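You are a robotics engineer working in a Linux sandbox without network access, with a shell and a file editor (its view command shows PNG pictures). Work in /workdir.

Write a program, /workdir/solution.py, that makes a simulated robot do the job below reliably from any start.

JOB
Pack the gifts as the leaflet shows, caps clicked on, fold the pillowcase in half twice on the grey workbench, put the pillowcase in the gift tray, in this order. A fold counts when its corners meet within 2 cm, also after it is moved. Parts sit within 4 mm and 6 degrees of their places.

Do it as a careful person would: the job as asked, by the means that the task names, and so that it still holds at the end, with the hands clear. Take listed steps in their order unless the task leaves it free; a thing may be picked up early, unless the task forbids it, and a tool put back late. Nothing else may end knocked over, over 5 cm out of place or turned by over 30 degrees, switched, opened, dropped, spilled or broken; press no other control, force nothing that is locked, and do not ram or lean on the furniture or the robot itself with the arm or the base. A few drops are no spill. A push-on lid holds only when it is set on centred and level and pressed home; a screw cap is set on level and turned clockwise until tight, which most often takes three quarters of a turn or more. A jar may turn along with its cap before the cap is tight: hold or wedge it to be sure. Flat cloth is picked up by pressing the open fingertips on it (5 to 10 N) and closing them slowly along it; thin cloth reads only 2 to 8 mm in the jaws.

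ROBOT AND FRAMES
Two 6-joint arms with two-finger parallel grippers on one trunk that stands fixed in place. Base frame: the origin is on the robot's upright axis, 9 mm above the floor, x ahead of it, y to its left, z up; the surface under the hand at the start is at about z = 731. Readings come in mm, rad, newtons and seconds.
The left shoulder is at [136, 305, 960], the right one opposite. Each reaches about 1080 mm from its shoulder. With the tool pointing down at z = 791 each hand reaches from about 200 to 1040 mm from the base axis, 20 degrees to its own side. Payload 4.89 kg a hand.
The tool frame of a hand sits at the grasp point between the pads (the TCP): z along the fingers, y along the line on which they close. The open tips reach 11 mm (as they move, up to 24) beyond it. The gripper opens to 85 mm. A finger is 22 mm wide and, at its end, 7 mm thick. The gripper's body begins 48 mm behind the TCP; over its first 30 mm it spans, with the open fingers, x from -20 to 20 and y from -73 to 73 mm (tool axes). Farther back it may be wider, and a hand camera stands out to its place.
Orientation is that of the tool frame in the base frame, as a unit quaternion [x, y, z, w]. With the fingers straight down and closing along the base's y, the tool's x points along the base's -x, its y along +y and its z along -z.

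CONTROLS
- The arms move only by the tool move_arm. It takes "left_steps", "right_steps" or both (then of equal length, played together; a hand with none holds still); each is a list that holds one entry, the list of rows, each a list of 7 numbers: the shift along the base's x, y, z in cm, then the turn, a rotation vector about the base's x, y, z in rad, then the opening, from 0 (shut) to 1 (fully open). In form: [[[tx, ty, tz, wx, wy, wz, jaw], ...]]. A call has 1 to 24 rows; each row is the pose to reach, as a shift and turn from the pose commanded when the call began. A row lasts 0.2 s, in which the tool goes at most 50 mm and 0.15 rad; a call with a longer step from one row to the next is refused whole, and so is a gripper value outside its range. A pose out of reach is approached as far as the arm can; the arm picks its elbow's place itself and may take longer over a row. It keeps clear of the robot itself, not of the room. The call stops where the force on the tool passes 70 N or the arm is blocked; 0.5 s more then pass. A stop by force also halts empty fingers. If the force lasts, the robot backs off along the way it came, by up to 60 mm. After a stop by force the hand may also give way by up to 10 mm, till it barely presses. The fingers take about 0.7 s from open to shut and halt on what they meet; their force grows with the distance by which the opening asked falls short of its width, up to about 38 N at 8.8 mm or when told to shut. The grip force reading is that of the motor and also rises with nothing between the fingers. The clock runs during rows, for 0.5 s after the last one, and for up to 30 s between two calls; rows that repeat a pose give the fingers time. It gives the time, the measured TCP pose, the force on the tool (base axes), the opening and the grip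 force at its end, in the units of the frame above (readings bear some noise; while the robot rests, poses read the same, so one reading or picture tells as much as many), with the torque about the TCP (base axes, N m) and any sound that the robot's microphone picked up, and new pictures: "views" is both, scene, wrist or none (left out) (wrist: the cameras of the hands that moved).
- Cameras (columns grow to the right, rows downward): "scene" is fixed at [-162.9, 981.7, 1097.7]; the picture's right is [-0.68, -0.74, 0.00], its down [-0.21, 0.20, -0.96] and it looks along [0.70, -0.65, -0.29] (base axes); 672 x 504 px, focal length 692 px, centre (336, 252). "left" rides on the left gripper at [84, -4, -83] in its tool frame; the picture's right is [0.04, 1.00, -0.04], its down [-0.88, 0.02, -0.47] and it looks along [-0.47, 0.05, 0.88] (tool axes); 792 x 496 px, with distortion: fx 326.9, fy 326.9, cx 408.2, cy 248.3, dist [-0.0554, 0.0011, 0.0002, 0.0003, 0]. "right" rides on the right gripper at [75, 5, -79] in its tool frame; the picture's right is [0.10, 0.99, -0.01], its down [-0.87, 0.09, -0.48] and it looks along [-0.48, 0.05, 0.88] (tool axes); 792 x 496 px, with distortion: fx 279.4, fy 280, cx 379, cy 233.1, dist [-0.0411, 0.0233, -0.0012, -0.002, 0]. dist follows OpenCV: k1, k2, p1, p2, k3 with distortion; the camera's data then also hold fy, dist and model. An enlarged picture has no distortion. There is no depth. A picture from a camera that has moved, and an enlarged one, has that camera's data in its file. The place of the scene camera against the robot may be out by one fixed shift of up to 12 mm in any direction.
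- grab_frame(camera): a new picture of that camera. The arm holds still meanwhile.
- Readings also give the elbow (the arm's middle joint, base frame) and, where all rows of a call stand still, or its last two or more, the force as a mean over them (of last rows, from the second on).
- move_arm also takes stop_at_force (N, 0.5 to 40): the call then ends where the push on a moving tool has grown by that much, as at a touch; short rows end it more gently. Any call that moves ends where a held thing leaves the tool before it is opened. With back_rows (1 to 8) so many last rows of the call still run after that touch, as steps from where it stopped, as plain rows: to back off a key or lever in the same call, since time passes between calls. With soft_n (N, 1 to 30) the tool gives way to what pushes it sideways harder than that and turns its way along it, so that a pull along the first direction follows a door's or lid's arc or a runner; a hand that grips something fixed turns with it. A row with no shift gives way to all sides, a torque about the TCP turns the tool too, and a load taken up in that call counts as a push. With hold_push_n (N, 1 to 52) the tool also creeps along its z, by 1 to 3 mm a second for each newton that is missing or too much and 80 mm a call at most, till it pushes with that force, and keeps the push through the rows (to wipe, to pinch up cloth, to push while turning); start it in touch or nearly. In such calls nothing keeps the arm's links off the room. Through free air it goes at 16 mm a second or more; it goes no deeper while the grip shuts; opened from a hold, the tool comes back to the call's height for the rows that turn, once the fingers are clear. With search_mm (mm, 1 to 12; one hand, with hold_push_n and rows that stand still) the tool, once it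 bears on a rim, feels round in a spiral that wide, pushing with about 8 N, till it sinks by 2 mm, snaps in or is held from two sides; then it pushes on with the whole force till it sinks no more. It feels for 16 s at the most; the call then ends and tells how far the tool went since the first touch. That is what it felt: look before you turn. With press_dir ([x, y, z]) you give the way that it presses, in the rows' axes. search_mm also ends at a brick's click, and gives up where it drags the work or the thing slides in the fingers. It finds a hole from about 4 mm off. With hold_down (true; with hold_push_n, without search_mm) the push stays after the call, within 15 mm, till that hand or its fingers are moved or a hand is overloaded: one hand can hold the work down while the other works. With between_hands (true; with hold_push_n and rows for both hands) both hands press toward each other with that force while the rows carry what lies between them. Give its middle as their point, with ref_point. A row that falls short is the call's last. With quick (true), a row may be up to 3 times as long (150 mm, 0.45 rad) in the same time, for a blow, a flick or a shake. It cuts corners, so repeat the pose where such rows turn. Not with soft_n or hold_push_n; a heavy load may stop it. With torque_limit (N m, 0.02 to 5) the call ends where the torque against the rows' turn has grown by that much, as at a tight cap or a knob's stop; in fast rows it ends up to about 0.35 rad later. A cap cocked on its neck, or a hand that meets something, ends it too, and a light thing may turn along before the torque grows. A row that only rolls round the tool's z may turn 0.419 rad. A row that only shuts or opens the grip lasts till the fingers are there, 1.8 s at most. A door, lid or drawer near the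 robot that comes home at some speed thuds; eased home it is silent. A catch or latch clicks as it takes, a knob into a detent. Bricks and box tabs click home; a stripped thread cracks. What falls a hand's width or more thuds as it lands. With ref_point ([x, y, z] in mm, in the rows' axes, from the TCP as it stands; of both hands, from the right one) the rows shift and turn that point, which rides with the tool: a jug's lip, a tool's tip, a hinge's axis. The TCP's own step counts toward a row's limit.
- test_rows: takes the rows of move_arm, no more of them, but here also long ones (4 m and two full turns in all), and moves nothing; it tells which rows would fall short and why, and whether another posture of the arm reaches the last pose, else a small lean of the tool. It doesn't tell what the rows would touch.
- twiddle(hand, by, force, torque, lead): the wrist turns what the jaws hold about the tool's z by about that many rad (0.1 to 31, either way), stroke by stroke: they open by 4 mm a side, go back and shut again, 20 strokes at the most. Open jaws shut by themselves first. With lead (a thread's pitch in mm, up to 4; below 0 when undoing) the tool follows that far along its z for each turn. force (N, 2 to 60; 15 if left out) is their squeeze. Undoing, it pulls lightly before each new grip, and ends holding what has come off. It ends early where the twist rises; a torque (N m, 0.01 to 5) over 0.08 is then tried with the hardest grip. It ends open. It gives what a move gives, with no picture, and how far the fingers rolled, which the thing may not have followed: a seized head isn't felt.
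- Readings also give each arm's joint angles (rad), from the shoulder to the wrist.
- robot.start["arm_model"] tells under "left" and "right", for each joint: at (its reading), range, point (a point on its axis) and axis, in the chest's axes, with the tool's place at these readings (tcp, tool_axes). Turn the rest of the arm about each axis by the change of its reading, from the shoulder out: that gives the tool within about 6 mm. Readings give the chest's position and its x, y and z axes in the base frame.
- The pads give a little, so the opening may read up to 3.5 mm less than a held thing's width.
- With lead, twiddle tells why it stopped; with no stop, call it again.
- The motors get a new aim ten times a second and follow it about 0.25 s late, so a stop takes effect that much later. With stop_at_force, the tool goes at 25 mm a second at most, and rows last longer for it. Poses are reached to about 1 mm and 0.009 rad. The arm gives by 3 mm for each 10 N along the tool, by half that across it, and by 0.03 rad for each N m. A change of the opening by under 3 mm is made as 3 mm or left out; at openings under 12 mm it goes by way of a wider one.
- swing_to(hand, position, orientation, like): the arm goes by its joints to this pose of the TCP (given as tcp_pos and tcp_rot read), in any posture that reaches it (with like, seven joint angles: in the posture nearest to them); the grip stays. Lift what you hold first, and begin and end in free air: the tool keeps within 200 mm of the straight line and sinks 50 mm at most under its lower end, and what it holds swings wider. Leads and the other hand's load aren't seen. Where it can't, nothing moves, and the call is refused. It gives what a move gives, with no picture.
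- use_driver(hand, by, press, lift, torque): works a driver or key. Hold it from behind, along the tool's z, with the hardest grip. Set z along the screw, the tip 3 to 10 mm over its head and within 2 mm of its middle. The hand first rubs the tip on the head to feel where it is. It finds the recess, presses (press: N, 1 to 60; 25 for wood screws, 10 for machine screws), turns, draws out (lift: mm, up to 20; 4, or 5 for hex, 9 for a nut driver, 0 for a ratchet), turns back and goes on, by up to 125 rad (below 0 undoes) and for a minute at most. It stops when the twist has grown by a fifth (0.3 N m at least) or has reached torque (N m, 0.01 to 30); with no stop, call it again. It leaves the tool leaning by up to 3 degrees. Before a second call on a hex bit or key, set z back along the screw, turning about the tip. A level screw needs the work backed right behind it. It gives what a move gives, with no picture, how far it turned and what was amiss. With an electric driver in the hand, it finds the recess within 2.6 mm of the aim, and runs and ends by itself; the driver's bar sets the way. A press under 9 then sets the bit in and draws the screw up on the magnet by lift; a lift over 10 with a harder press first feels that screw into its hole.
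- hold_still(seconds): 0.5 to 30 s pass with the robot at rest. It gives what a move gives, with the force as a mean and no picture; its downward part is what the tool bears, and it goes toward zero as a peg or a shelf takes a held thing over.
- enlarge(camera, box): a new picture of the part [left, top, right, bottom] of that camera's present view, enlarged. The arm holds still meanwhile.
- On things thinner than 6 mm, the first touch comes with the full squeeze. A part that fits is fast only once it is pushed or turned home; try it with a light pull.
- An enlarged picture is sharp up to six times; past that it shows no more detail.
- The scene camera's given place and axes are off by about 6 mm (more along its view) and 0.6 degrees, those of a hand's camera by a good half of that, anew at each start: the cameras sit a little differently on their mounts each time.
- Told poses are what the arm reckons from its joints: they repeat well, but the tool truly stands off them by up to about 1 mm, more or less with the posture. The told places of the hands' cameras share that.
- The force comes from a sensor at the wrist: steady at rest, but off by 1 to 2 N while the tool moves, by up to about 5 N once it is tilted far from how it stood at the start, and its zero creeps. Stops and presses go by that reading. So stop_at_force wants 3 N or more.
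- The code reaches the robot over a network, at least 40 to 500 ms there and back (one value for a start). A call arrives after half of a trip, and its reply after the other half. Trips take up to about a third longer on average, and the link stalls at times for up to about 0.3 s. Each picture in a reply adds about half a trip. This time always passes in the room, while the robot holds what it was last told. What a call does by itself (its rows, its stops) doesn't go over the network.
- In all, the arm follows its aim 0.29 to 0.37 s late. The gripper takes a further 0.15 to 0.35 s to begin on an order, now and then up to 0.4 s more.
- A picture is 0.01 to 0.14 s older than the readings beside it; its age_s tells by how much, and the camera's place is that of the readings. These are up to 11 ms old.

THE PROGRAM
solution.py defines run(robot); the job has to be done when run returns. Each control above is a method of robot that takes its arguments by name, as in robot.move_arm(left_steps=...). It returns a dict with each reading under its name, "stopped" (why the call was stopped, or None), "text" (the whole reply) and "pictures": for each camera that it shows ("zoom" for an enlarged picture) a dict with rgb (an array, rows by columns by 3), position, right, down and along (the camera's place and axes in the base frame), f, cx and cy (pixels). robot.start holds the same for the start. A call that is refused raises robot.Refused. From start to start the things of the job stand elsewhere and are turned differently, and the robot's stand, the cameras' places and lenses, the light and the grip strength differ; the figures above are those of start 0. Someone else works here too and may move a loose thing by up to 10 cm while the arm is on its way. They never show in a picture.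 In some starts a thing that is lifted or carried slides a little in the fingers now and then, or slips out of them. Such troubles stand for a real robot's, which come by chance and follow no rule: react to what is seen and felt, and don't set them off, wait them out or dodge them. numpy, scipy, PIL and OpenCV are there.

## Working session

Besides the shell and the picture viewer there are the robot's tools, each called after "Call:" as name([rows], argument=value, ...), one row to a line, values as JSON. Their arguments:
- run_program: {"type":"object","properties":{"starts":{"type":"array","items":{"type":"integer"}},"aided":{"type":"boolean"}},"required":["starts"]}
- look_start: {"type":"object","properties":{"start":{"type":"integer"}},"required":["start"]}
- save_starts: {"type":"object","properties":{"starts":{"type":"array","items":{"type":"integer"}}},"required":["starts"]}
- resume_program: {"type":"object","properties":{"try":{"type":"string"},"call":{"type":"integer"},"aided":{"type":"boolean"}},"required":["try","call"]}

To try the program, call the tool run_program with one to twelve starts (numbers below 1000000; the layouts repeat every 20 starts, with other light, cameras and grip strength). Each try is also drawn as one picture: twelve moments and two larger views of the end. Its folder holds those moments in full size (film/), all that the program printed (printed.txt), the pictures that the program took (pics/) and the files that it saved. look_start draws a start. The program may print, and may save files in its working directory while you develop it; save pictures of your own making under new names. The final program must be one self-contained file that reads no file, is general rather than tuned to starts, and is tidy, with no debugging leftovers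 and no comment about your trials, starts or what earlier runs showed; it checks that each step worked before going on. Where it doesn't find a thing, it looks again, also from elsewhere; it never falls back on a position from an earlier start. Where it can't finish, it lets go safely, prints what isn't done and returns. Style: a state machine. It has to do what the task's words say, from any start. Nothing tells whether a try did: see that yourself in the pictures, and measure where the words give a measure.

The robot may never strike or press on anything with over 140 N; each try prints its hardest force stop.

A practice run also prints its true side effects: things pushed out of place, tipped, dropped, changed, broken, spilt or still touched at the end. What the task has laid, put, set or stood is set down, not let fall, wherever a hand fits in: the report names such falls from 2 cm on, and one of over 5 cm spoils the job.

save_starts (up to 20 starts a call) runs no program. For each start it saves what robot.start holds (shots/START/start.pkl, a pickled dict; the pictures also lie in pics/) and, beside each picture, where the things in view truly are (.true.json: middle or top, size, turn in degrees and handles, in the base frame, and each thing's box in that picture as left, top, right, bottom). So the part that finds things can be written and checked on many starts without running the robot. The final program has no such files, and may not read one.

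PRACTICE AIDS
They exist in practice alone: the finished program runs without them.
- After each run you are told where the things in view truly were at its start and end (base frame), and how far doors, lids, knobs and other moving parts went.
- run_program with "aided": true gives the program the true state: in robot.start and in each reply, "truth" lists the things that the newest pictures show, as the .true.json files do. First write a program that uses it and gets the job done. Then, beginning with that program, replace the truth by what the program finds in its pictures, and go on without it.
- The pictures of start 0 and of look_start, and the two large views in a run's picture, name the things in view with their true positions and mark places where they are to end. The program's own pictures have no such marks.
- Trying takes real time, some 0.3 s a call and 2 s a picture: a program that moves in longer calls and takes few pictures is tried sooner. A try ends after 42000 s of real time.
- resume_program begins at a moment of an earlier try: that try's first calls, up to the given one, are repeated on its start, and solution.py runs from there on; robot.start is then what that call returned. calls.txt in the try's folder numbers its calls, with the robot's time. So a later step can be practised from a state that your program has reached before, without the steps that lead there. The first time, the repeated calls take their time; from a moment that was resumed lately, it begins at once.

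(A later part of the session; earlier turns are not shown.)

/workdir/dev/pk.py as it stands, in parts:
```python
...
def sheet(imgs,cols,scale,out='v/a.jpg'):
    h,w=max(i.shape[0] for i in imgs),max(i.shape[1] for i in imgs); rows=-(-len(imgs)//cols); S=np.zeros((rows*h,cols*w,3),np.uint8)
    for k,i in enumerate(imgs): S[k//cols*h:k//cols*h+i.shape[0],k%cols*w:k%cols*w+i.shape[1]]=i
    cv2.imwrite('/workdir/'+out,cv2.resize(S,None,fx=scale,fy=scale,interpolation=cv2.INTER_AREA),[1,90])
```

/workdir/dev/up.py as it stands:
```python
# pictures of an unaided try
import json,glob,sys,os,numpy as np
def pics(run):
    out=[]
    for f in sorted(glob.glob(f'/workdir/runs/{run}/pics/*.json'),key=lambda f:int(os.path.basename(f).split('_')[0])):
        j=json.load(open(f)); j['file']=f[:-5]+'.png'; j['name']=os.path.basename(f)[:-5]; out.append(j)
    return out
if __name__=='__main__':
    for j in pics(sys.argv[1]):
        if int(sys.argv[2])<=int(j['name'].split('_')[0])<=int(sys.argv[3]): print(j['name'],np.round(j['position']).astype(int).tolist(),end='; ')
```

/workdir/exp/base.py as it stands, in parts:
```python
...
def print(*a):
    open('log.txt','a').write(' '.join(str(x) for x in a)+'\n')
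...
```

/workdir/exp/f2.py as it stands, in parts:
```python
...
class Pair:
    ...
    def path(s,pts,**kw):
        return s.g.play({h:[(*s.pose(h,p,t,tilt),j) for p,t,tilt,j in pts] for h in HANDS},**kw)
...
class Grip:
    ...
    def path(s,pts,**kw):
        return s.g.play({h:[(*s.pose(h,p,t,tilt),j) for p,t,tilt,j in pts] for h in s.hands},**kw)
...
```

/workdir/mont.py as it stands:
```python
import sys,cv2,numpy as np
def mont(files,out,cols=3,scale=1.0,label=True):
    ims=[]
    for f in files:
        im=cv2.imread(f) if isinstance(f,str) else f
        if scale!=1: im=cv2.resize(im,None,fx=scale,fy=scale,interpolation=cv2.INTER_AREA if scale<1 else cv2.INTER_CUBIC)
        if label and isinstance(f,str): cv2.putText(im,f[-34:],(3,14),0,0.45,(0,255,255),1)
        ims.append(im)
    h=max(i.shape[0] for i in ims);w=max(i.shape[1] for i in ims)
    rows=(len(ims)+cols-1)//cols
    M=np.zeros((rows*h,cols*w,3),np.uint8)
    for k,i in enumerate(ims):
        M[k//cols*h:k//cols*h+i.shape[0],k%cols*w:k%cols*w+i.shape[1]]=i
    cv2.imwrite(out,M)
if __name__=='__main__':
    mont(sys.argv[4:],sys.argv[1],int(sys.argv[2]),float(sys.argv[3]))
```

Call:
run_program(starts=[7000,7008,7004,7012,7002,7016,7009,7013,7017,7019])

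```text
start 7000: the program ran to its end; ended at 729 s after 342 calls; force stops 0; side effects: none; picture: runs/071_start7000/film.png
truly, at the start (base frame, mm): pillow mist bottle middle [692.0, 629.0, 791.0], turned -49.0 degrees; sleep balm jar middle [500.0, 507.0, 761.0], turned 4.0 degrees; lavender oil bottle middle [606.0, 560.0, 779.0], turned 139.0 degrees; white spray cap middle [718.0, 522.0, 753.0], turned -111.0 degrees; balm lid middle [599.0, 443.0, 747.0], turned 126.0 degrees; pillowcase middle [688.0, 191.0, 731.0], its own corners [[452.0, 298.0, 732.0], [520.0, 4.0, 732.0], [914.0, 90.0, 733.0], [846.0, 383.0, 732.0]], 100% lying open; grey workbench top [865.0, 203.0, 731.0], turned -76.0 degrees; gift tray top [715.0, -178.0, 735.0], turned -76.0 degrees; small gift board middle [616.0, 522.0, 735.0], turned -65.0 degrees
truly, at the end (base frame, mm): pillow mist bottle middle [860.0, -67.0, 787.0], turned -124.0 degrees; sleep balm jar middle [876.0, -137.0, 757.0], turned 79.0 degrees; lavender oil bottle middle [892.0, -208.0, 775.0], turned 140.0 degrees; white spray cap middle [860.0, -67.0, 831.0], turned -115.0 degrees; balm lid middle [876.0, -137.0, 779.0], turned 126.0 degrees; pillowcase middle [712.0, -175.0, 740.0], its own corners [[598.0, -134.0, 742.0], [605.0, -126.0, 736.0], [602.0, -127.0, 739.0], [605.0, -127.0, 740.0]], 27% lying open; grey workbench top [865.0, 203.0, 731.0], turned -76.0 degrees; gift tray top [715.0, -178.0, 735.0], turned -76.0 degrees; small gift board middle [616.0, 522.0, 735.0], turned -65.0 degrees

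start 7008: the program ran to its end; ended at 795 s after 331 calls; force stops 0; side effects: none; picture: runs/071_start7008/film.png
truly, at the start (base frame, mm): pillow mist bottle middle [598.0, 461.0, 810.0], turned 132.0 degrees; sleep balm jar middle [416.0, 514.0, 777.0], turned -55.0 degrees; lavender oil bottle middle [451.0, 429.0, 798.0], turned -88.0 degrees; white spray cap middle [553.0, 418.0, 772.0], turned -125.0 degrees; balm lid middle [656.0, 378.0, 766.0], turned 75.0 degrees; pillowcase middle [612.0, 130.0, 750.0], its own corners [[399.0, 278.0, 750.0], [412.0, -23.0, 750.0], [815.0, -11.0, 752.0], [802.0, 290.0, 750.0]], 100% lying open; grey workbench top [787.0, 110.0, 750.0], turned -87.0 degrees; gift tray top [570.0, -237.0, 753.0], turned -87.0 degrees; gift tray middle [610.0, -235.0, 769.0], turned -87.0 degrees; small gift board middle [560.0, 448.0, 754.0], turned -95.0 degrees
truly, at the end (base frame, mm): pillow mist bottle middle [733.0, -155.0, 805.0], turned 82.0 degrees; sleep balm jar middle [737.0, -227.0, 776.0], turned -75.0 degrees; lavender oil bottle middle [740.0, -299.0, 793.0], turned -88.0 degrees; white spray cap middle [733.0, -155.0, 850.0], turned -143.0 degrees; balm lid middle [737.0, -227.0, 798.0], turned -45.0 degrees; pillowcase middle [572.0, -235.0, 758.0], its own corners [[474.0, -169.0, 759.0], [476.0, -164.0, 755.0], [475.0, -164.0, 757.0], [476.0, -166.0, 758.0]], 26% lying open; grey workbench top [787.0, 110.0, 750.0], turned -87.0 degrees; gift tray top [570.0, -237.0, 753.0], turned -87.0 degrees; small gift board middle [560.0, 448.0, 754.0], turned -95.0 degrees

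start 7004: the program ran to its end; ended at 689 s after 326 calls; force stops 0; side effects: none; picture: runs/071_start7004/film.png
truly, at the start (base frame, mm): pillow mist bottle middle [480.0, 418.0, 795.0], turned -55.0 degrees; sleep balm jar middle [420.0, 324.0, 759.0], turned -165.0 degrees; lavender oil bottle middle [671.0, 408.0, 784.0], turned -78.0 degrees; white spray cap middle [567.0, 419.0, 759.0], turned 160.0 degrees; balm lid middle [593.0, 349.0, 754.0], turned -82.0 degrees; pillowcase middle [576.0, 43.0, 738.0], its own corners [[369.0, 198.0, 739.0], [372.0, -104.0, 739.0], [774.0, -105.0, 740.0], [772.0, 196.0, 739.0]], 100% lying open; grey workbench top [751.0, 16.0, 738.0], turned -89.0 degrees; gift tray top [525.0, -323.0, 742.0], turned -89.0 degrees; gift tray middle [562.0, -323.0, 757.0], turned -89.0 degrees; small gift board middle [555.0, 390.0, 742.0], turned -106.0 degrees; gift set leaflet middle [945.0, 4.0, 875.0], turned -80.0 degrees
truly, at the end (base frame, mm): pillow mist bottle middle [680.0, -252.0, 790.0], turned -100.0 degrees; sleep balm jar middle [682.0, -321.0, 763.0], turned 165.0 degrees; lavender oil bottle middle [683.0, -388.0, 779.0], turned -78.0 degrees; white spray cap middle [680.0, -252.0, 832.0], turned 144.0 degrees; balm lid middle [682.0, -321.0, 783.0], turned -67.0 degrees; pillowcase middle [519.0, -327.0, 746.0], its own corners [[417.0, -263.0, 748.0], [424.0, -260.0, 743.0], [422.0, -262.0, 745.0], [421.0, -256.0, 747.0]], 27% lying open; grey workbench top [751.0, 16.0, 738.0], turned -89.0 degrees; gift tray top [525.0, -323.0, 742.0], turned -89.0 degrees; small gift board middle [555.0, 390.0, 742.0], turned -106.0 degrees; gift tray middle [562.0, -323.0, 757.0], turned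 -89.0 degrees

start 7012: the program ran to its end; ended at 646 s after 304 calls; force stops 0; side effects: none; picture: runs/071_start7012/film.png
truly, at the start (base frame, mm): pillow mist bottle middle [539.0, 95.0, 803.0], turned -4.0 degrees; sleep balm jar middle [502.0, 199.0, 772.0], turned 177.0 degrees; lavender oil bottle middle [641.0, 201.0, 790.0], turned -66.0 degrees; white spray cap middle [751.0, 102.0, 763.0], turned -3.0 degrees; balm lid middle [798.0, 147.0, 756.0], turned -66.0 degrees; pillowcase middle [602.0, -167.0, 740.0], its own corners [[441.0, 35.0, 740.0], [367.0, -257.0, 740.0], [756.0, -361.0, 742.0], [830.0, -69.0, 740.0]], 100% lying open; grey workbench top [764.0, -238.0, 740.0], turned -104.0 degrees; gift tray top [453.0, -507.0, 744.0], turned -104.0 degrees; small gift board middle [649.0, 142.0, 744.0], turned -92.0 degrees; gift tray middle [495.0, -517.0, 761.0], turned -104.0 degrees
truly, at the end (base frame, mm): pillow mist bottle middle [644.0, -473.0, 799.0], turned -5.0 degrees; sleep balm jar middle [627.0, -549.0, 768.0], turned 132.0 degrees; lavender oil bottle middle [608.0, -624.0, 787.0], turned -65.0 degrees; white spray cap middle [644.0, -473.0, 847.0], turned -3.0 degrees; balm lid middle [627.0, -549.0, 791.0], turned -36.0 degrees; pillowcase middle [446.0, -509.0, 748.0], its own corners [[365.0, -422.0, 751.0], [373.0, -418.0, 745.0], [370.0, -421.0, 747.0], [371.0, -414.0, 749.0]], 27% lying open; grey workbench top [764.0, -238.0, 740.0], turned -104.0 degrees; gift tray top [453.0, -507.0, 744.0], turned -104.0 degrees; gift tray middle [495.0, -517.0, 761.0], turned -104.0 degrees

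start 7002: the program ran to its end; ended at 712 s after 298 calls; force stops 0; side effects: none; picture: runs/071_start7002/film.png
truly, at the start (base frame, mm): pillow mist bottle middle [635.0, 298.0, 797.0], turned -36.0 degrees; sleep balm jar middle [423.0, 363.0, 765.0], turned 90.0 degrees; lavender oil bottle middle [471.0, 255.0, 786.0], turned 107.0 degrees; white spray cap middle [612.0, 198.0, 761.0], turned 61.0 degrees; balm lid middle [395.0, 218.0, 755.0], turned -38.0 degrees; pillowcase middle [519.0, -63.0, 740.0], its own corners [[335.0, 120.0, 740.0], [295.0, -179.0, 740.0], [694.0, -237.0, 741.0], [734.0, 61.0, 740.0]], 100% lying open; grey workbench top [688.0, -114.0, 739.0], turned -97.0 degrees; gift tray top [415.0, -418.0, 743.0], turned -97.0 degrees; small gift board middle [497.0, 267.0, 743.0], turned -97.0 degrees; gift set leaflet middle [905.0, -176.0, 870.0], turned -117.0 degrees; gift tray middle [453.0, -423.0, 758.0], turned -97.0 degrees
truly, at the end (base frame, mm): pillow mist bottle middle [581.0, -370.0, 793.0], turned 10.0 degrees; sleep balm jar middle [573.0, -438.0, 764.0], turned 121.0 degrees; lavender oil bottle middle [564.0, -505.0, 781.0], turned 107.0 degrees; white spray cap middle [581.0, -370.0, 835.0], turned 60.0 degrees; balm lid middle [573.0, -438.0, 785.0], turned -8.0 degrees; pillowcase middle [407.0, -423.0, 747.0], its own corners [[328.0, -335.0, 750.0], [328.0, -336.0, 745.0], [326.0, -335.0, 747.0], [331.0, -333.0, 748.0]], 26% lying open; grey workbench top [688.0, -114.0, 739.0], turned -97.0 degrees; gift tray top [415.0, -418.0, 743.0], turned -97.0 degrees; gift tray middle [453.0, -423.0, 758.0], turned -97.0 degrees; small gift board middle [497.0, 267.0, 743.0], turned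 -97.0 degrees

start 7016: the program ran to its end; ended at 806 s after 404 calls; force stops 0; side effects: none; picture: runs/071_start7016/film.png
truly, at the start (base frame, mm): pillow mist bottle middle [500.0, 292.0, 807.0], turned 131.0 degrees; sleep balm jar middle [496.0, 410.0, 771.0], turned -48.0 degrees; lavender oil bottle middle [802.0, 256.0, 764.0], turned 86.0 degrees; white spray cap middle [669.0, 210.0, 761.0], turned -8.0 degrees; balm lid middle [579.0, 331.0, 765.0], turned -3.0 degrees; pillowcase middle [607.0, -11.0, 750.0], its own corners [[432.0, 180.0, 750.0], [378.0, -117.0, 750.0], [774.0, -194.0, 751.0], [828.0, 102.0, 750.0]], 100% lying open; grey workbench top [773.0, -71.0, 749.0], turned -100.0 degrees; gift tray top [486.0, -361.0, 753.0], turned -100.0 degrees; gift tray middle [524.0, -367.0, 768.0], turned -100.0 degrees; small gift board middle [621.0, 310.0, 753.0], turned -92.0 degrees; gift set leaflet middle [923.0, -253.0, 876.0], turned -88.0 degrees
truly, at the end (base frame, mm): pillow mist bottle middle [655.0, -319.0, 803.0], turned 70.0 degrees; sleep balm jar middle [643.0, -387.0, 774.0], turned -124.0 degrees; lavender oil bottle middle [632.0, -456.0, 791.0], turned 135.0 degrees; white spray cap middle [655.0, -319.0, 845.0], turned 42.0 degrees; balm lid middle [643.0, -387.0, 795.0], turned -33.0 degrees; pillowcase middle [487.0, -357.0, 757.0], its own corners [[403.0, -274.0, 759.0], [407.0, -269.0, 754.0], [404.0, -270.0, 756.0], [407.0, -270.0, 758.0]], 28% lying open; grey workbench top [773.0, -71.0, 749.0], turned -100.0 degrees; gift tray top [487.0, -361.0, 753.0], turned -100.0 degrees; gift tray middle [524.0, -367.0, 768.0], turned -100.0 degrees; small gift board middle [621.0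, 310.0, 753.0], turned -92.0 degrees
TAKE_PART: what was held slipped out of the fingers

start 7009: the program ran to its end; ended at 732 s after 344 calls; force stops 0; side effects: none; picture: runs/071_start7009/film.png
truly, at the start (base frame, mm): pillow mist bottle middle [771.0, 96.0, 799.0], turned 62.0 degrees; sleep balm jar middle [652.0, 238.0, 776.0], turned 154.0 degrees; lavender oil bottle middle [814.0, 312.0, 760.0], turned 167.0 degrees; white spray cap middle [843.0, 134.0, 767.0], turned 100.0 degrees; balm lid middle [687.0, 149.0, 760.0], turned 57.0 degrees; pillowcase middle [689.0, -140.0, 745.0], its own corners [[530.0, 64.0, 745.0], [453.0, -227.0, 745.0], [841.0, -335.0, 746.0], [918.0, -44.0, 745.0]], 100% lying open; grey workbench top [850.0, -212.0, 744.0], turned -104.0 degrees; gift tray top [538.0, -478.0, 748.0], turned -104.0 degrees; gift tray middle [578.0, -488.0, 765.0], turned -104.0 degrees; small gift board middle [749.0, 192.0, 748.0], turned -104.0 degrees
truly, at the end (base frame, mm): pillow mist bottle middle [728.0, -446.0, 804.0], turned 62.0 degrees; sleep balm jar middle [708.0, -522.0, 772.0], turned -161.0 degrees; lavender oil bottle middle [689.0, -595.0, 791.0], turned -139.0 degrees; white spray cap middle [728.0, -446.0, 851.0], turned 115.0 degrees; balm lid middle [708.0, -522.0, 795.0], turned 87.0 degrees; pillowcase middle [533.0, -479.0, 754.0], its own corners [[455.0, -388.0, 758.0], [464.0, -382.0, 750.0], [463.0, -382.0, 753.0], [464.0, -383.0, 755.0]], 26% lying open; gift tray top [538.0, -478.0, 748.0], turned -104.0 degrees; gift tray middle [579.0, -488.0, 765.0], turned -104.0 degrees

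start 7013: the program ran to its end; ended at 752 s after 335 calls; force stops 0; side effects: none; picture: runs/071_start7013/film.png
truly, at the start (base frame, mm): pillow mist bottle middle [616.0, 467.0, 796.0], turned 94.0 degrees; sleep balm jar middle [378.0, 436.0, 765.0], turned -8.0 degrees; lavender oil bottle middle [450.0, 527.0, 784.0], turned -128.0 degrees; white spray cap middle [457.0, 462.0, 756.0], turned -153.0 degrees; balm lid middle [496.0, 393.0, 746.0], turned -2.0 degrees; pillowcase middle [614.0, 148.0, 734.0], its own corners [[378.0, 253.0, 734.0], [448.0, -41.0, 734.0], [841.0, 48.0, 735.0], [771.0, 341.0, 734.0]], 100% lying open; grey workbench top [791.0, 161.0, 733.0], turned -76.0 degrees; gift tray top [641.0, -221.0, 737.0], turned -76.0 degrees; small gift board middle [493.0, 489.0, 737.0], turned -68.0 degrees; gift tray middle [682.0, -211.0, 754.0], turned -76.0 degrees
truly, at the end (base frame, mm): pillow mist bottle middle [794.0, -103.0, 793.0], turned 94.0 degrees; sleep balm jar middle [814.0, -178.0, 761.0], turned 22.0 degrees; lavender oil bottle middle [831.0, -252.0, 780.0], turned -127.0 degrees; white spray cap middle [794.0, -103.0, 840.0], turned -153.0 degrees; balm lid middle [814.0, -178.0, 784.0], turned 12.0 degrees; pillowcase middle [633.0, -226.0, 743.0], its own corners [[516.0, -189.0, 745.0], [529.0, -181.0, 738.0], [522.0, -185.0, 741.0], [521.0, -178.0, 742.0]], 27% lying open; grey workbench top [791.0, 161.0, 733.0], turned -76.0 degrees; gift tray top [641.0, -221.0, 737.0], turned -76.0 degrees; small gift board middle [493.0, 489.0, 737.0], turned -68.0 degrees

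start 7017: the program ran to its end; ended at 758 s after 350 calls; force stops 0; side effects: none; picture: runs/071_start7017/film.png
truly, at the start (base frame, mm): pillow mist bottle middle [664.0, 523.0, 754.0], turned 122.0 degrees; sleep balm jar middle [415.0, 399.0, 766.0], turned 150.0 degrees; lavender oil bottle middle [636.0, 381.0, 776.0], turned 119.0 degrees; white spray cap middle [501.0, 461.0, 758.0], turned 21.0 degrees; balm lid middle [451.0, 310.0, 751.0], turned -104.0 degrees; pillowcase middle [603.0, 79.0, 735.0], its own corners [[378.0, 207.0, 736.0], [419.0, -92.0, 736.0], [818.0, -43.0, 737.0], [778.0, 256.0, 736.0]], 100% lying open; grey workbench top [780.0, 75.0, 735.0], turned -82.0 degrees; gift tray top [594.0, -291.0, 739.0], turned -82.0 degrees; small gift board middle [494.0, 405.0, 739.0], turned -60.0 degrees; gift tray middle [635.0, -285.0, 755.0], turned -82.0 degrees
truly, at the end (base frame, mm): pillow mist bottle middle [753.0, -194.0, 792.0], turned 81.0 degrees; sleep balm jar middle [763.0, -266.0, 762.0], turned -163.0 degrees; lavender oil bottle middle [772.0, -339.0, 780.0], turned 119.0 degrees; white spray cap middle [753.0, -194.0, 837.0], turned 7.0 degrees; balm lid middle [763.0, -266.0, 784.0], turned -132.0 degrees; pillowcase middle [591.0, -292.0, 744.0], its own corners [[486.0, -236.0, 746.0], [488.0, -232.0, 740.0], [483.0, -234.0, 743.0], [494.0, -229.0, 744.0]], 26% lying open; grey workbench top [780.0, 75.0, 735.0], turned -82.0 degrees; gift tray top [595.0, -291.0, 739.0], turned -82.0 degrees; small gift board middle [494.0, 405.0, 739.0], turned -60.0 degrees

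start 7019: the program ran to its end; ended at 800 s after 352 calls; force stops 0; side effects: none; picture: runs/071_start7019/film.png
truly, at the start (base frame, mm): pillow mist bottle middle [602.0, 481.0, 747.0], turned 3.0 degrees; sleep balm jar middle [379.0, 308.0, 755.0], turned 33.0 degrees; lavender oil bottle middle [539.0, 437.0, 768.0], turned 25.0 degrees; white spray cap middle [417.0, 389.0, 751.0], turned -164.0 degrees; balm lid middle [474.0, 436.0, 742.0], turned -97.0 degrees; pillowcase middle [576.0, 67.0, 731.0], its own corners [[359.0, 207.0, 731.0], [382.0, -94.0, 731.0], [784.0, -67.0, 732.0], [761.0, 233.0, 731.0]], 100% lying open; grey workbench top [753.0, 52.0, 730.0], turned -85.0 degrees; gift tray top [550.0, -302.0, 734.0], turned -85.0 degrees; gift tray middle [587.0, -299.0, 749.0], turned -85.0 degrees; small gift board middle [530.0, 344.0, 734.0], turned -90.0 degrees
truly, at the end (base frame, mm): pillow mist bottle middle [700.0, -220.0, 783.0], turned -61.0 degrees; sleep balm jar middle [706.0, -286.0, 755.0], turned -17.0 degrees; lavender oil bottle middle [711.0, -353.0, 771.0], turned 52.0 degrees; white spray cap middle [700.0, -220.0, 824.0], turned -180.0 degrees; balm lid middle [706.0, -286.0, 775.0], turned -132.0 degrees; pillowcase middle [545.0, -301.0, 738.0], its own corners [[447.0, -235.0, 740.0], [449.0, -232.0, 735.0], [446.0, -232.0, 736.0], [448.0, -234.0, 738.0]], 27% lying open; grey workbench top [753.0, 52.0, 730.0], turned -85.0 degrees; gift tray top [550.0, -301.0, 734.0], turned -85.0 degrees; small gift board middle [530.0, 344.0, 734.0], turned -90.0 degrees
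SET_DOWN: what was held slipped out of the fingers
```

Call:
run_program(starts=[7001,7003,7005,7006,7007,7010,7011,7014,7015,7018])

```text
start 7001: the program ran to its end; ended at 672 s after 320 calls; force stops 0; side effects: none; picture: runs/072_start7001/film.png
truly, at the start (base frame, mm): pillow mist bottle middle [639.0, 324.0, 788.0], turned 152.0 degrees; sleep balm jar middle [489.0, 311.0, 761.0], turned -63.0 degrees; lavender oil bottle middle [625.0, 209.0, 777.0], turned -41.0 degrees; white spray cap middle [753.0, 229.0, 753.0], turned 15.0 degrees; balm lid middle [709.0, 295.0, 747.0], turned -1.0 degrees; pillowcase middle [638.0, -65.0, 732.0], its own corners [[434.0, 94.0, 732.0], [431.0, -208.0, 732.0], [833.0, -218.0, 733.0], [837.0, 84.0, 732.0]], 100% lying open; grey workbench top [812.0, -96.0, 731.0], turned -90.0 degrees; gift tray top [579.0, -430.0, 735.0], turned -90.0 degrees; small gift board middle [622.0, 269.0, 735.0], turned -110.0 degrees; gift tray middle [616.0, -430.0, 750.0], turned -90.0 degrees
truly, at the end (base frame, mm): pillow mist bottle middle [735.0, -363.0, 783.0], turned 107.0 degrees; sleep balm jar middle [734.0, -431.0, 756.0], turned -32.0 degrees; lavender oil bottle middle [733.0, -498.0, 772.0], turned -40.0 degrees; white spray cap middle [735.0, -363.0, 825.0], turned 15.0 degrees; balm lid middle [734.0, -431.0, 776.0], turned 14.0 degrees; pillowcase middle [574.0, -433.0, 739.0], its own corners [[481.0, -359.0, 742.0], [484.0, -356.0, 736.0], [483.0, -356.0, 739.0], [485.0, -354.0, 740.0]], 27% lying open; grey workbench top [812.0, -96.0, 731.0], turned -90.0 degrees; gift tray top [579.0, -430.0, 735.0], turned -90.0 degrees; gift tray middle [616.0, -430.0, 750.0],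 turned -90.0 degrees

start 7003: the program ran to its end; ended at 729 s after 339 calls; force stops 0; side effects: none; picture: runs/072_start7003/film.png
truly, at the start (base frame, mm): pillow mist bottle middle [657.0, 317.0, 798.0], turned -26.0 degrees; sleep balm jar middle [437.0, 303.0, 767.0], turned 163.0 degrees; lavender oil bottle middle [507.0, 359.0, 786.0], turned -45.0 degrees; white spray cap middle [639.0, 359.0, 758.0], turned -110.0 degrees; balm lid middle [490.0, 230.0, 752.0], turned 162.0 degrees; pillowcase middle [558.0, -12.0, 737.0], its own corners [[353.0, 146.0, 737.0], [351.0, -156.0, 737.0], [754.0, -163.0, 738.0], [756.0, 138.0, 737.0]], 100% lying open; grey workbench top [732.0, -41.0, 736.0], turned -90.0 degrees; gift tray top [497.0, -377.0, 740.0], turned -90.0 degrees; gift tray middle [539.0, -377.0, 757.0], turned -90.0 degrees; small gift board middle [562.0, 317.0, 740.0], turned -63.0 degrees; gift set leaflet middle [957.0, -128.0, 878.0], turned -99.0 degrees
truly, at the end (base frame, mm): pillow mist bottle middle [672.0, -300.0, 795.0], turned -17.0 degrees; sleep balm jar middle [673.0, -375.0, 764.0], turned 138.0 degrees; lavender oil bottle middle [672.0, -452.0, 782.0], turned -38.0 degrees; white spray cap middle [672.0, -300.0, 842.0], turned -106.0 degrees; balm lid middle [673.0, -375.0, 787.0], turned 117.0 degrees; pillowcase middle [492.0, -379.0, 744.0], its own corners [[397.0, -309.0, 746.0], [404.0, -303.0, 741.0], [401.0, -304.0, 743.0], [399.0, -303.0, 744.0]], 26% lying open; grey workbench top [732.0, -41.0, 736.0], turned -90.0 degrees; gift tray top [497.0, -377.0, 740.0], turned -90.0 degrees; gift tray middle [539.0, -377.0, 757.0], turned -90.0 degrees; small gift board middle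 [563.0, 317.0, 740.0], turned -63.0 degrees

start 7005: the program ran to its end; ended at 711 s after 345 calls; force stops 0; side effects: none; picture: runs/072_start7005/film.png
truly, at the start (base frame, mm): pillow mist bottle middle [761.0, 227.0, 813.0], turned 27.0 degrees; sleep balm jar middle [575.0, 310.0, 781.0], turned -104.0 degrees; lavender oil bottle middle [538.0, 277.0, 800.0], turned -2.0 degrees; white spray cap middle [668.0, 425.0, 762.0], turned -10.0 degrees; balm lid middle [750.0, 346.0, 765.0], turned -46.0 degrees; pillowcase middle [643.0, -9.0, 749.0], its own corners [[462.0, 176.0, 749.0], [418.0, -122.0, 749.0], [815.0, -187.0, 751.0], [860.0, 111.0, 749.0]], 100% lying open; grey workbench top [811.0, -63.0, 748.0], turned -98.0 degrees; gift tray top [529.0, -362.0, 753.0], turned -98.0 degrees; small gift board middle [652.0, 311.0, 752.0], turned -101.0 degrees; gift tray middle [572.0, -368.0, 770.0], turned -98.0 degrees
truly, at the end (base frame, mm): pillow mist bottle middle [718.0, -310.0, 809.0], turned 33.0 degrees; sleep balm jar middle [707.0, -387.0, 777.0], turned -74.0 degrees; lavender oil bottle middle [695.0, -465.0, 796.0], turned -2.0 degrees; white spray cap middle [718.0, -310.0, 857.0], turned -46.0 degrees; balm lid middle [707.0, -387.0, 800.0], turned -71.0 degrees; pillowcase middle [526.0, -362.0, 756.0], its own corners [[445.0, -278.0, 758.0], [449.0, -274.0, 753.0], [445.0, -275.0, 756.0], [447.0, -273.0, 757.0]], 26% lying open; grey workbench top [811.0, -63.0, 748.0], turned -98.0 degrees; gift tray top [529.0, -362.0, 753.0], turned -98.0 degrees; gift tray middle [572.0, -368.0, 770.0], turned -98.0 degrees

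start 7006: the program ran to its end; ended at 641 s after 304 calls; force stops 0; side effects: none; picture: runs/072_start7006/film.png
truly, at the start (base frame, mm): pillow mist bottle middle [679.0, 155.0, 793.0], turned 26.0 degrees; sleep balm jar middle [639.0, 266.0, 762.0], turned -31.0 degrees; lavender oil bottle middle [582.0, 194.0, 780.0], turned 156.0 degrees; white spray cap middle [729.0, 132.0, 753.0], turned -175.0 degrees; balm lid middle [526.0, 215.0, 747.0], turned 77.0 degrees; pillowcase middle [600.0, -94.0, 731.0], its own corners [[430.0, 100.0, 731.0], [369.0, -195.0, 731.0], [763.0, -281.0, 733.0], [824.0, 14.0, 731.0]], 100% lying open; grey workbench top [765.0, -158.0, 731.0], turned -101.0 degrees; gift tray top [468.0, -440.0, 735.0], turned -101.0 degrees; small gift board middle [647.0, 223.0, 734.0], turned -106.0 degrees; gift tray middle [509.0, -449.0, 752.0], turned -101.0 degrees
truly, at the end (base frame, mm): pillow mist bottle middle [655.0, -399.0, 790.0], turned 26.0 degrees; sleep balm jar middle [640.0, -474.0, 759.0], turned -91.0 degrees; lavender oil bottle middle [624.0, -550.0, 777.0], turned 156.0 degrees; white spray cap middle [655.0, -399.0, 836.0], turned 170.0 degrees; balm lid middle [640.0, -474.0, 781.0], turned 107.0 degrees; pillowcase middle [467.0, -439.0, 740.0], its own corners [[387.0, -353.0, 742.0], [389.0, -349.0, 736.0], [386.0, -348.0, 739.0], [392.0, -349.0, 740.0]], 26% lying open; grey workbench top [765.0, -158.0, 731.0], turned -101.0 degrees; gift tray top [468.0, -440.0, 735.0], turned -101.0 degrees; gift tray middle [509.0, -448.0, 752.0], turned -101.0 degrees

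start 7007: the program ran to its end; ended at 792 s after 366 calls; force stops 0; side effects: none; picture: runs/072_start7007/film.png
truly, at the start (base frame, mm): pillow mist bottle middle [569.0, 178.0, 799.0], turned -91.0 degrees; sleep balm jar middle [641.0, 261.0, 775.0], turned 179.0 degrees; lavender oil bottle middle [754.0, 289.0, 793.0], turned 111.0 degrees; white spray cap middle [703.0, 269.0, 766.0], turned -61.0 degrees; balm lid middle [818.0, 185.0, 759.0], turned -177.0 degrees; pillowcase middle [695.0, -99.0, 744.0], its own corners [[519.0, 90.0, 744.0], [468.0, -207.0, 744.0], [864.0, -280.0, 745.0], [915.0, 17.0, 744.0]], 100% lying open; grey workbench top [862.0, -156.0, 743.0], turned -99.0 degrees; gift tray top [575.0, -449.0, 747.0], turned -99.0 degrees; small gift board middle [769.0, 232.0, 747.0], turned -91.0 degrees; gift tray middle [617.0, -456.0, 764.0], turned -99.0 degrees
truly, at the end (base frame, mm): pillow mist bottle middle [761.0, -401.0, 803.0], turned -91.0 degrees; sleep balm jar middle [751.0, -476.0, 771.0], turned 147.0 degrees; lavender oil bottle middle [736.0, -553.0, 790.0], turned 106.0 degrees; white spray cap middle [761.0, -401.0, 850.0], turned -61.0 degrees; balm lid middle [751.0, -476.0, 794.0], turned 163.0 degrees; pillowcase middle [568.0, -452.0, 751.0], its own corners [[488.0, -366.0, 753.0], [493.0, -362.0, 748.0], [488.0, -362.0, 750.0], [489.0, -363.0, 752.0]], 26% lying open; grey workbench top [862.0, -156.0, 743.0], turned -99.0 degrees; gift tray top [575.0, -449.0, 747.0], turned -99.0 degrees; gift tray middle [617.0, -456.0, 764.0], turned -99.0 degrees
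SET_DOWN: what was held slipped out of the fingers

start 7010: the program ran to its end; ended at 867 s after 334 calls; force stops 0; side effects: none; picture: runs/072_start7010/film.png
truly, at the start (base frame, mm): pillow mist bottle middle [697.0, 281.0, 799.0], turned 156.0 degrees; sleep balm jar middle [488.0, 337.0, 768.0], turned 90.0 degrees; lavender oil bottle middle [733.0, 214.0, 787.0], turned -3.0 degrees; white spray cap middle [728.0, 346.0, 762.0], turned -174.0 degrees; balm lid middle [611.0, 272.0, 756.0], turned -81.0 degrees; pillowcase middle [609.0, -26.0, 741.0], its own corners [[428.0, 158.0, 741.0], [385.0, -140.0, 741.0], [783.0, -202.0, 743.0], [826.0, 96.0, 741.0]], 100% lying open; grey workbench top [778.0, -79.0, 740.0], turned -98.0 degrees; gift tray top [501.0, -380.0, 744.0], turned -98.0 degrees; gift tray middle [540.0, -385.0, 760.0], turned -98.0 degrees; small gift board middle [634.0, 313.0, 744.0], turned -109.0 degrees
truly, at the end (base frame, mm): pillow mist bottle middle [673.0, -332.0, 795.0], turned -158.0 degrees; sleep balm jar middle [664.0, -400.0, 766.0], turned 49.0 degrees; lavender oil bottle middle [652.0, -471.0, 784.0], turned -3.0 degrees; white spray cap middle [673.0, -332.0, 839.0], turned -174.0 degrees; balm lid middle [664.0, -400.0, 788.0], turned -82.0 degrees; pillowcase middle [500.0, -378.0, 748.0], its own corners [[413.0, -300.0, 750.0], [417.0, -294.0, 745.0], [414.0, -295.0, 747.0], [414.0, -296.0, 749.0]], 26% lying open; grey workbench top [778.0, -79.0, 740.0], turned -98.0 degrees; gift tray top [501.0, -380.0, 744.0], turned -98.0 degrees; gift tray middle [540.0, -385.0, 760.0], turned -98.0 degrees

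start 7011: the program ran to its end; ended at 869 s after 337 calls; force stops 0; side effects: none; picture: runs/072_start7011/film.png
truly, at the start (base frame, mm): pillow mist bottle middle [687.0, 474.0, 788.0], turned 19.0 degrees; sleep balm jar middle [471.0, 454.0, 760.0], turned -93.0 degrees; lavender oil bottle middle [604.0, 486.0, 777.0], turned 39.0 degrees; white spray cap middle [451.0, 379.0, 752.0], turned -112.0 degrees; balm lid middle [565.0, 427.0, 747.0], turned -178.0 degrees; pillowcase middle [686.0, 133.0, 731.0], its own corners [[451.0, 242.0, 731.0], [515.0, -52.0, 731.0], [910.0, 28.0, 733.0], [846.0, 323.0, 731.0]], 100% lying open; grey workbench top [862.0, 142.0, 731.0], turned -77.0 degrees; gift tray top [709.0, -236.0, 734.0], turned -77.0 degrees; small gift board middle [577.0, 457.0, 735.0], turned -77.0 degrees; gift tray middle [746.0, -228.0, 749.0], turned -77.0 degrees
truly, at the end (base frame, mm): pillow mist bottle middle [848.0, -133.0, 783.0], turned -57.0 degrees; sleep balm jar middle [861.0, -200.0, 756.0], turned 13.0 degrees; white spray cap middle [848.0, -133.0, 825.0], turned -118.0 degrees; balm lid middle [862.0, -200.0, 777.0], turned -133.0 degrees; pillowcase middle [704.0, -234.0, 738.0], its own corners [[596.0, -190.0, 740.0], [597.0, -182.0, 735.0], [596.0, -184.0, 737.0], [597.0, -184.0, 739.0]], 26% lying open; grey workbench top [862.0, 142.0, 731.0], turned -77.0 degrees; gift tray top [709.0, -236.0, 734.0], turned -77.0 degrees; small gift board middle [577.0, 457.0, 735.0], turned -77.0 degrees

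start 7014: the program ran to its end; ended at 720 s after 333 calls; force stops 0; side effects: none; picture: runs/072_start7014/film.png
truly, at the start (base frame, mm): pillow mist bottle middle [717.0, 475.0, 809.0], turned 6.0 degrees; sleep balm jar middle [439.0, 389.0, 776.0], turned 74.0 degrees; lavender oil bottle middle [626.0, 459.0, 797.0], turned 33.0 degrees; white spray cap middle [514.0, 507.0, 772.0], turned -22.0 degrees; balm lid middle [444.0, 532.0, 766.0], turned -106.0 degrees; pillowcase middle [692.0, 160.0, 750.0], its own corners [[456.0, 266.0, 750.0], [524.0, -27.0, 750.0], [917.0, 59.0, 752.0], [849.0, 353.0, 750.0]], 100% lying open; grey workbench top [868.0, 172.0, 750.0], turned -76.0 degrees; gift tray top [720.0, -208.0, 753.0], turned -76.0 degrees; small gift board middle [574.0, 502.0, 754.0], turned -77.0 degrees; gift tray middle [758.0, -199.0, 769.0], turned -76.0 degrees
truly, at the end (base frame, mm): pillow mist bottle middle [860.0, -101.0, 804.0], turned 67.0 degrees; sleep balm jar middle [877.0, -169.0, 775.0], turned 129.0 degrees; lavender oil bottle middle [894.0, -238.0, 792.0], turned 33.0 degrees; white spray cap middle [860.0, -101.0, 847.0], turned -22.0 degrees; balm lid middle [877.0, -169.0, 796.0], turned -106.0 degrees; pillowcase middle [718.0, -208.0, 757.0], its own corners [[610.0, -161.0, 759.0], [611.0, -157.0, 755.0], [608.0, -158.0, 756.0], [611.0, -157.0, 758.0]], 28% lying open; grey workbench top [868.0, 172.0, 750.0], turned -76.0 degrees; gift tray top [720.0, -208.0, 753.0], turned -76.0 degrees; small gift board middle [574.0, 502.0, 754.0], turned -77.0 degrees

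start 7015: the program ran to its end; ended at 676 s after 332 calls; force stops 0; side effects: none; picture: runs/072_start7015/film.png
truly, at the start (base frame, mm): pillow mist bottle middle [498.0, 318.0, 779.0], turned 36.0 degrees; sleep balm jar middle [786.0, 441.0, 751.0], turned -68.0 degrees; lavender oil bottle middle [582.0, 460.0, 776.0], turned -145.0 degrees; white spray cap middle [630.0, 378.0, 752.0], turned -155.0 degrees; balm lid middle [707.0, 411.0, 746.0], turned 17.0 degrees; pillowcase middle [627.0, 47.0, 731.0], its own corners [[441.0, 227.0, 731.0], [406.0, -73.0, 731.0], [805.0, -124.0, 733.0], [840.0, 175.0, 731.0]], 100% lying open; grey workbench top [797.0, -1.0, 731.0], turned -96.0 degrees; gift tray top [531.0, -309.0, 734.0], turned -96.0 degrees; small gift board middle [637.0, 389.0, 735.0], turned -108.0 degrees; gift tray middle [567.0, -313.0, 749.0], turned -96.0 degrees
truly, at the end (base frame, mm): pillow mist bottle middle [691.0, -260.0, 783.0], turned 81.0 degrees; sleep balm jar middle [685.0, -326.0, 755.0], turned -38.0 degrees; lavender oil bottle middle [677.0, -394.0, 771.0], turned -100.0 degrees; white spray cap middle [691.0, -260.0, 824.0], turned -155.0 degrees; balm lid middle [685.0, -326.0, 775.0], turned -13.0 degrees; pillowcase middle [530.0, -308.0, 738.0], its own corners [[440.0, -232.0, 741.0], [443.0, -225.0, 735.0], [441.0, -226.0, 737.0], [441.0, -228.0, 739.0]], 26% lying open; grey workbench top [797.0, -1.0, 731.0], turned -96.0 degrees; gift tray top [531.0, -309.0, 734.0], turned -96.0 degrees; small gift board middle [637.0, 389.0, 735.0], turned -108.0 degrees; gift tray middle [567.0, -313.0, 749.0], turned -96.0 degrees

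start 7018: the program ran to its end; ended at 658 s after 312 calls; force stops 0; side effects: none; picture: runs/072_start7018/film.png
truly, at the start (base frame, mm): pillow mist bottle middle [390.0, 250.0, 801.0], turned 31.0 degrees; sleep balm jar middle [364.0, 327.0, 769.0], turned -123.0 degrees; lavender oil bottle middle [548.0, 390.0, 788.0], turned -179.0 degrees; white spray cap middle [478.0, 266.0, 760.0], turned -170.0 degrees; balm lid middle [634.0, 281.0, 753.0], turned -6.0 degrees; pillowcase middle [545.0, 12.0, 737.0], its own corners [[338.0, 167.0, 737.0], [340.0, -134.0, 737.0], [743.0, -136.0, 739.0], [741.0, 165.0, 737.0]], 100% lying open; grey workbench top [720.0, -15.0, 737.0], turned -89.0 degrees; gift tray top [487.0, -354.0, 741.0], turned -89.0 degrees; small gift board middle [504.0, 322.0, 740.0], turned -82.0 degrees; gift tray middle [530.0, -353.0, 758.0], turned -89.0 degrees; gift set leaflet middle [911.0, -75.0, 878.0], turned -71.0 degrees
truly, at the end (base frame, mm): pillow mist bottle middle [664.0, -274.0, 797.0], turned 31.0 degrees; sleep balm jar middle [667.0, -350.0, 765.0], turned -108.0 degrees; lavender oil bottle middle [666.0, -429.0, 784.0], turned -179.0 degrees; white spray cap middle [664.0, -274.0, 845.0], turned -170.0 degrees; balm lid middle [667.0, -350.0, 789.0], turned 24.0 degrees; pillowcase middle [480.0, -355.0, 745.0], its own corners [[380.0, -290.0, 748.0], [385.0, -286.0, 743.0], [381.0, -286.0, 745.0], [382.0, -285.0, 746.0]], 27% lying open; grey workbench top [720.0, -15.0, 737.0], turned -89.0 degrees; gift tray top [487.0, -354.0, 741.0], turned -89.0 degrees; small gift board middle [504.0, 322.0, 740.0], turned -82.0 degrees; gift tray middle [530.0, -353.0, 758.0],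 turned -89.0 degrees
```

```bash
cd /workdir; python3 - <<'E'
import sys,os; sys.path.insert(0,'dev')
from pk import *
from up import pics
I=[]
for r in sorted(glob.glob('runs/07[12]_*')):
    P=pics(os.path.basename(r)); im=cv2.imread(P[-3]['file'] if P[-3]['name'].endswith('right') and int(P[-1]['name'].split('_')[0])-int(P[-3]['name'].split('_')[0])<7 else P[-2]['file'])
    im=im[0:380,110:730].copy(); cv2.putText(im,r[-4:],(8,36),0,1.2,(0,255,0),3); I.append(im)
sheet(I,4,0.68)
E
cmp solution.py cand_071.py && echo same; cat dev/t_leaf.py | head -30
```

```text
same
exec(open('/workdir/dev/data.py').read())
fs=[]
for k in range(2000,2020):
    d=load(k)
    L=[x for x in d['D'] if x['tag']=='leaflet']
    if L:
        for j,x in enumerate(L):
            f=f'v/leaf{k}_{j}.png'; cv2.imwrite(f,x['pic']['rgb'][...,::-1]); fs.append(f)
print(fs)
```

View /workdir/v/a.jpg

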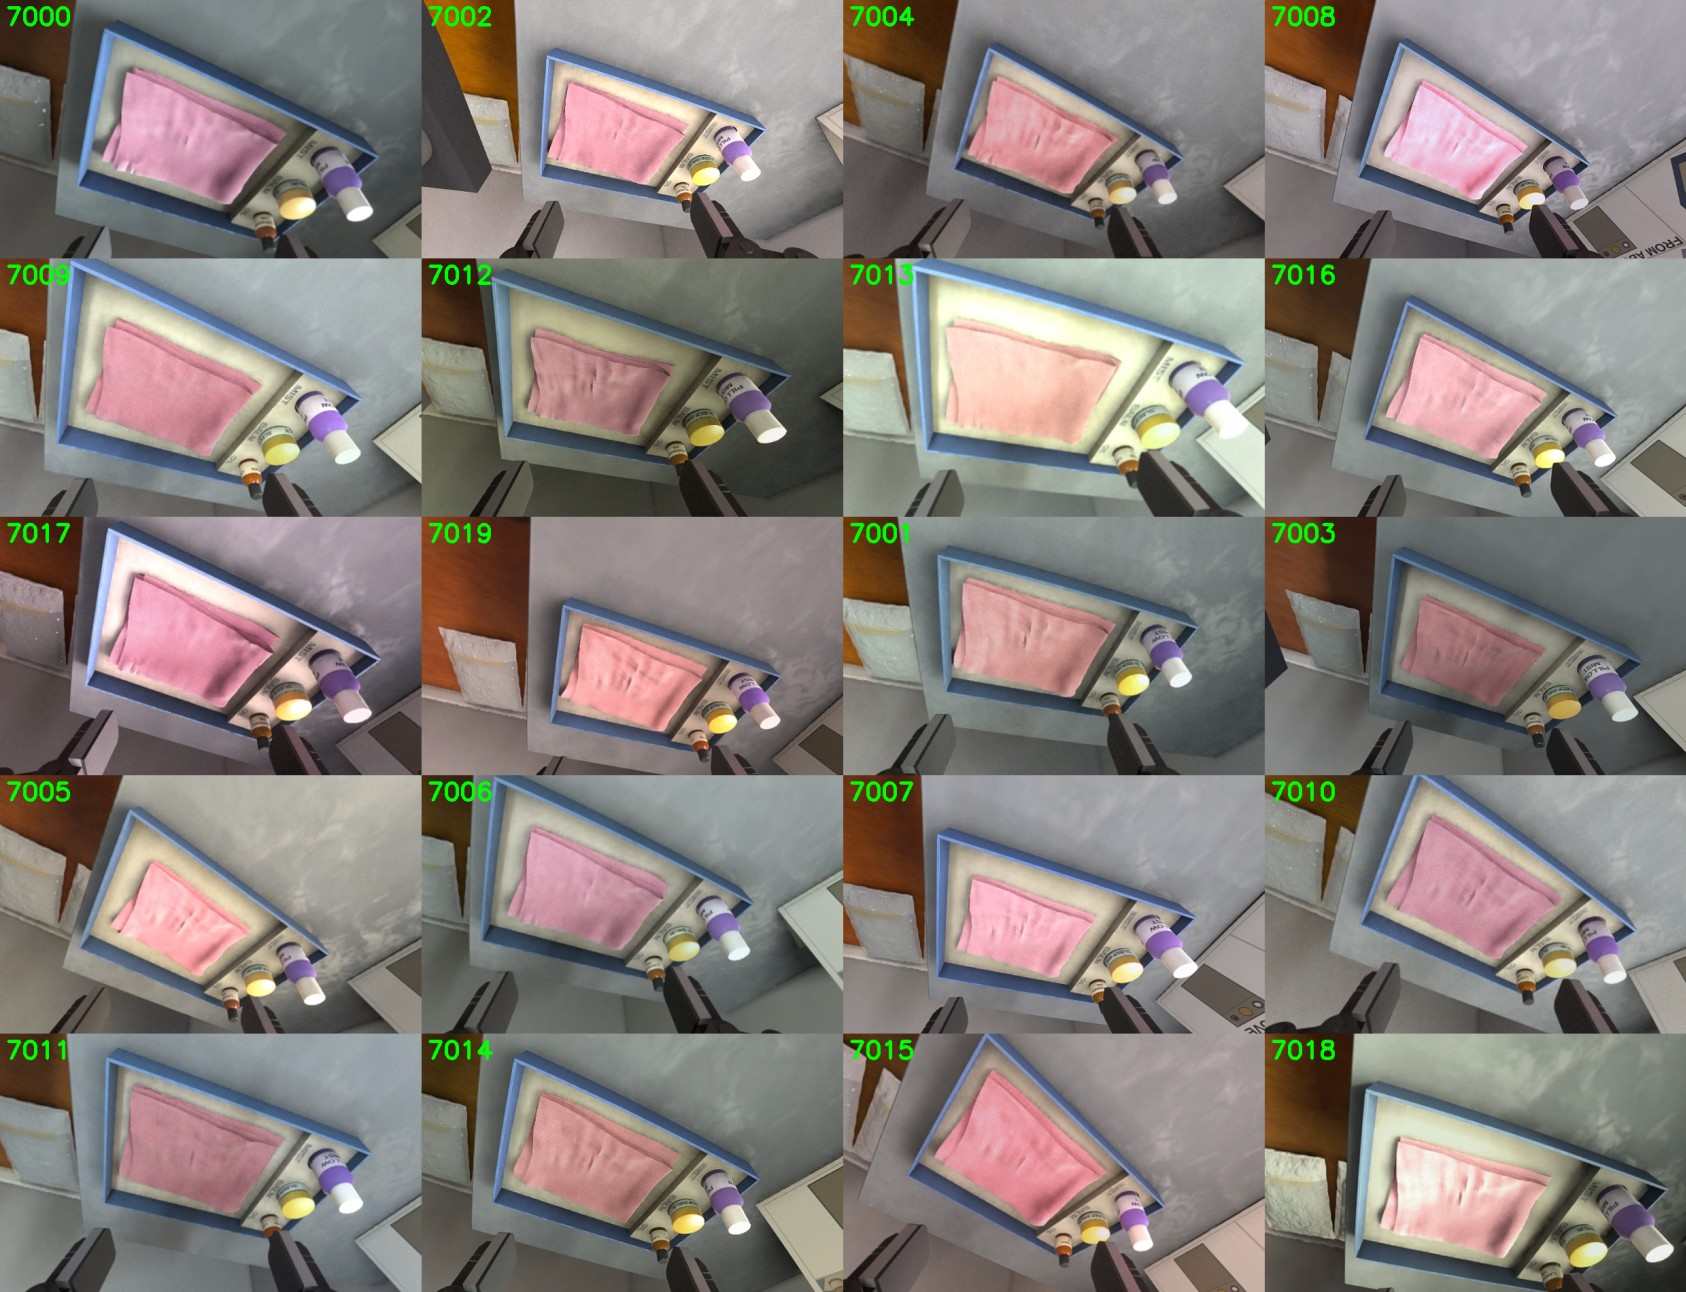

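```bash
cd /workdir; cmp solution.py cand_071.py && cmp solution.py runs/072_start7018/solution.py && echo "solution.py is the tested file"; python3 -m pyflakes solution.py; grep -n "print(\|open(\|^import\|^from" solution.py; grep -niE "#.*\b(start [0-9]|trial|debug|earlier run|todo)" solution.py; cat runs/07[12]_*/printed.txt; ls v/leaf20*_*.png | wc -l; python3 - <<'E'
import sys; sys.path.insert(0,'dev')
from pk import *
I=[]
for k in range(2000,2020):
    fs=sorted(glob.glob(f'v/leaf{k}_*.png'))
    if fs:
        im=cv2.imread(fs[-1])[::-1,::-1].copy(); cv2.putText(im,str(k),(8,36),0,1.2,(0,255,0),3); I.append(im)
print(len(I))
if I: sheet(I,4,0.6,'v/b.jpg')
E
```

```text
solution.py is the tested file
5:import itertools
6:from collections import Counter, namedtuple
7:from enum import Enum, auto
8:from functools import cached_property
10:import cv2
11:import numpy as np
12:from scipy import ndimage
13:from scipy.optimize import least_squares
14:from scipy.spatial import cKDTree
15:from scipy.spatial.transform import Rotation
2206:        print("Not done: " + "; ".join(undone) + ".")
2224:                print(f"{state.name}: {trouble}")
TAKE_PART: what was held slipped out of the fingers
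SET_DOWN: what was held slipped out of the fingers
SET_DOWN: what was held slipped out of the fingers
10
5
python3.13: No module named pyflakes
```

```bash
cd /workdir; ls v | grep -i leaf; cat dev/data.py | head -20; grep -n -B3 -A8 "leaflet" dev/h_data.py | cut -c1-220
```

```text
leaf.png
leaf2004_0.png
leaf2004_1.png
leaf2008_0.png
leaf2008_1.png
leaf2009_0.png
leaf2009_1.png
leaf2014_0.png
leaf2014_1.png
leaf2017_0.png
leaf2017_1.png
import pickle,glob,numpy as np,cv2,sys
sys.path.insert(0,'/workdir')
from mont import mont
np.set_printoptions(precision=1, suppress=True, linewidth=170)
def load(k): return pickle.load(open(sorted(glob.glob(f'/workdir/runs/*_start{k}/data.pkl'))[-1],'rb'))
for _f in sorted(glob.glob('/workdir/src/[a-c]_*.py')): exec(compile(open(_f).read(),_f,'exec'))
def views_of(d,mounts,sel=lambda x:True):
    out=[]
    for x in d['D']:
        if sel(x):
            v=View(x['pic'],Step(x['tcp'],Rotation.from_quat(x['rot']),x['jaw']),mounts[x['hand']]); v.tag=x['tag']; v.hand=x['hand']; out.append(v)
    return out

def setup(k):
    d=load(k); cams={h:Camera() for h in HANDS}
    for h,m in pickle.load(open(f'/workdir/exp/mount{k}.pkl','rb')).items(): cams[h].mount=m
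    V=views_of(d,cams)
    for h in HANDS: balance([v for v in V if v.hand==h and v.tag=='survey'],cams[h],Chart((720,0,740),0,(440,1000),8))
    return d['truth'],V,d['truth']['grey workbench_top']['top'][2]
29-        for n in N:
30-            t=T[n]; p=at_height(t['centre'],t['foot_top_z'][1]+45); p[2]=max(p[2],zt+140)
31-            rig.travel({'left':Step(p,pointing_down(bearing(p-rig.arms['left'].base)),85)},zt+170); c=shot('left','pre '+n)
32:        if 'gift set leaflet' in T and int(zt)%3==0:
33:            L=np.array(T['gift set leaflet']['centre']); rig.travel({'left':Step(at_height(L-heading(a)*330,zt+250),pointing_down(a,0.6),85)},zt+250); c=shot('left','leaflet'); zoom('left','leaflet',c,L-UP*50+heading(
34-    finally:
35-        pickle.dump(dict(D=D,truth=spy.truth),open('data.pkl','wb'))
```

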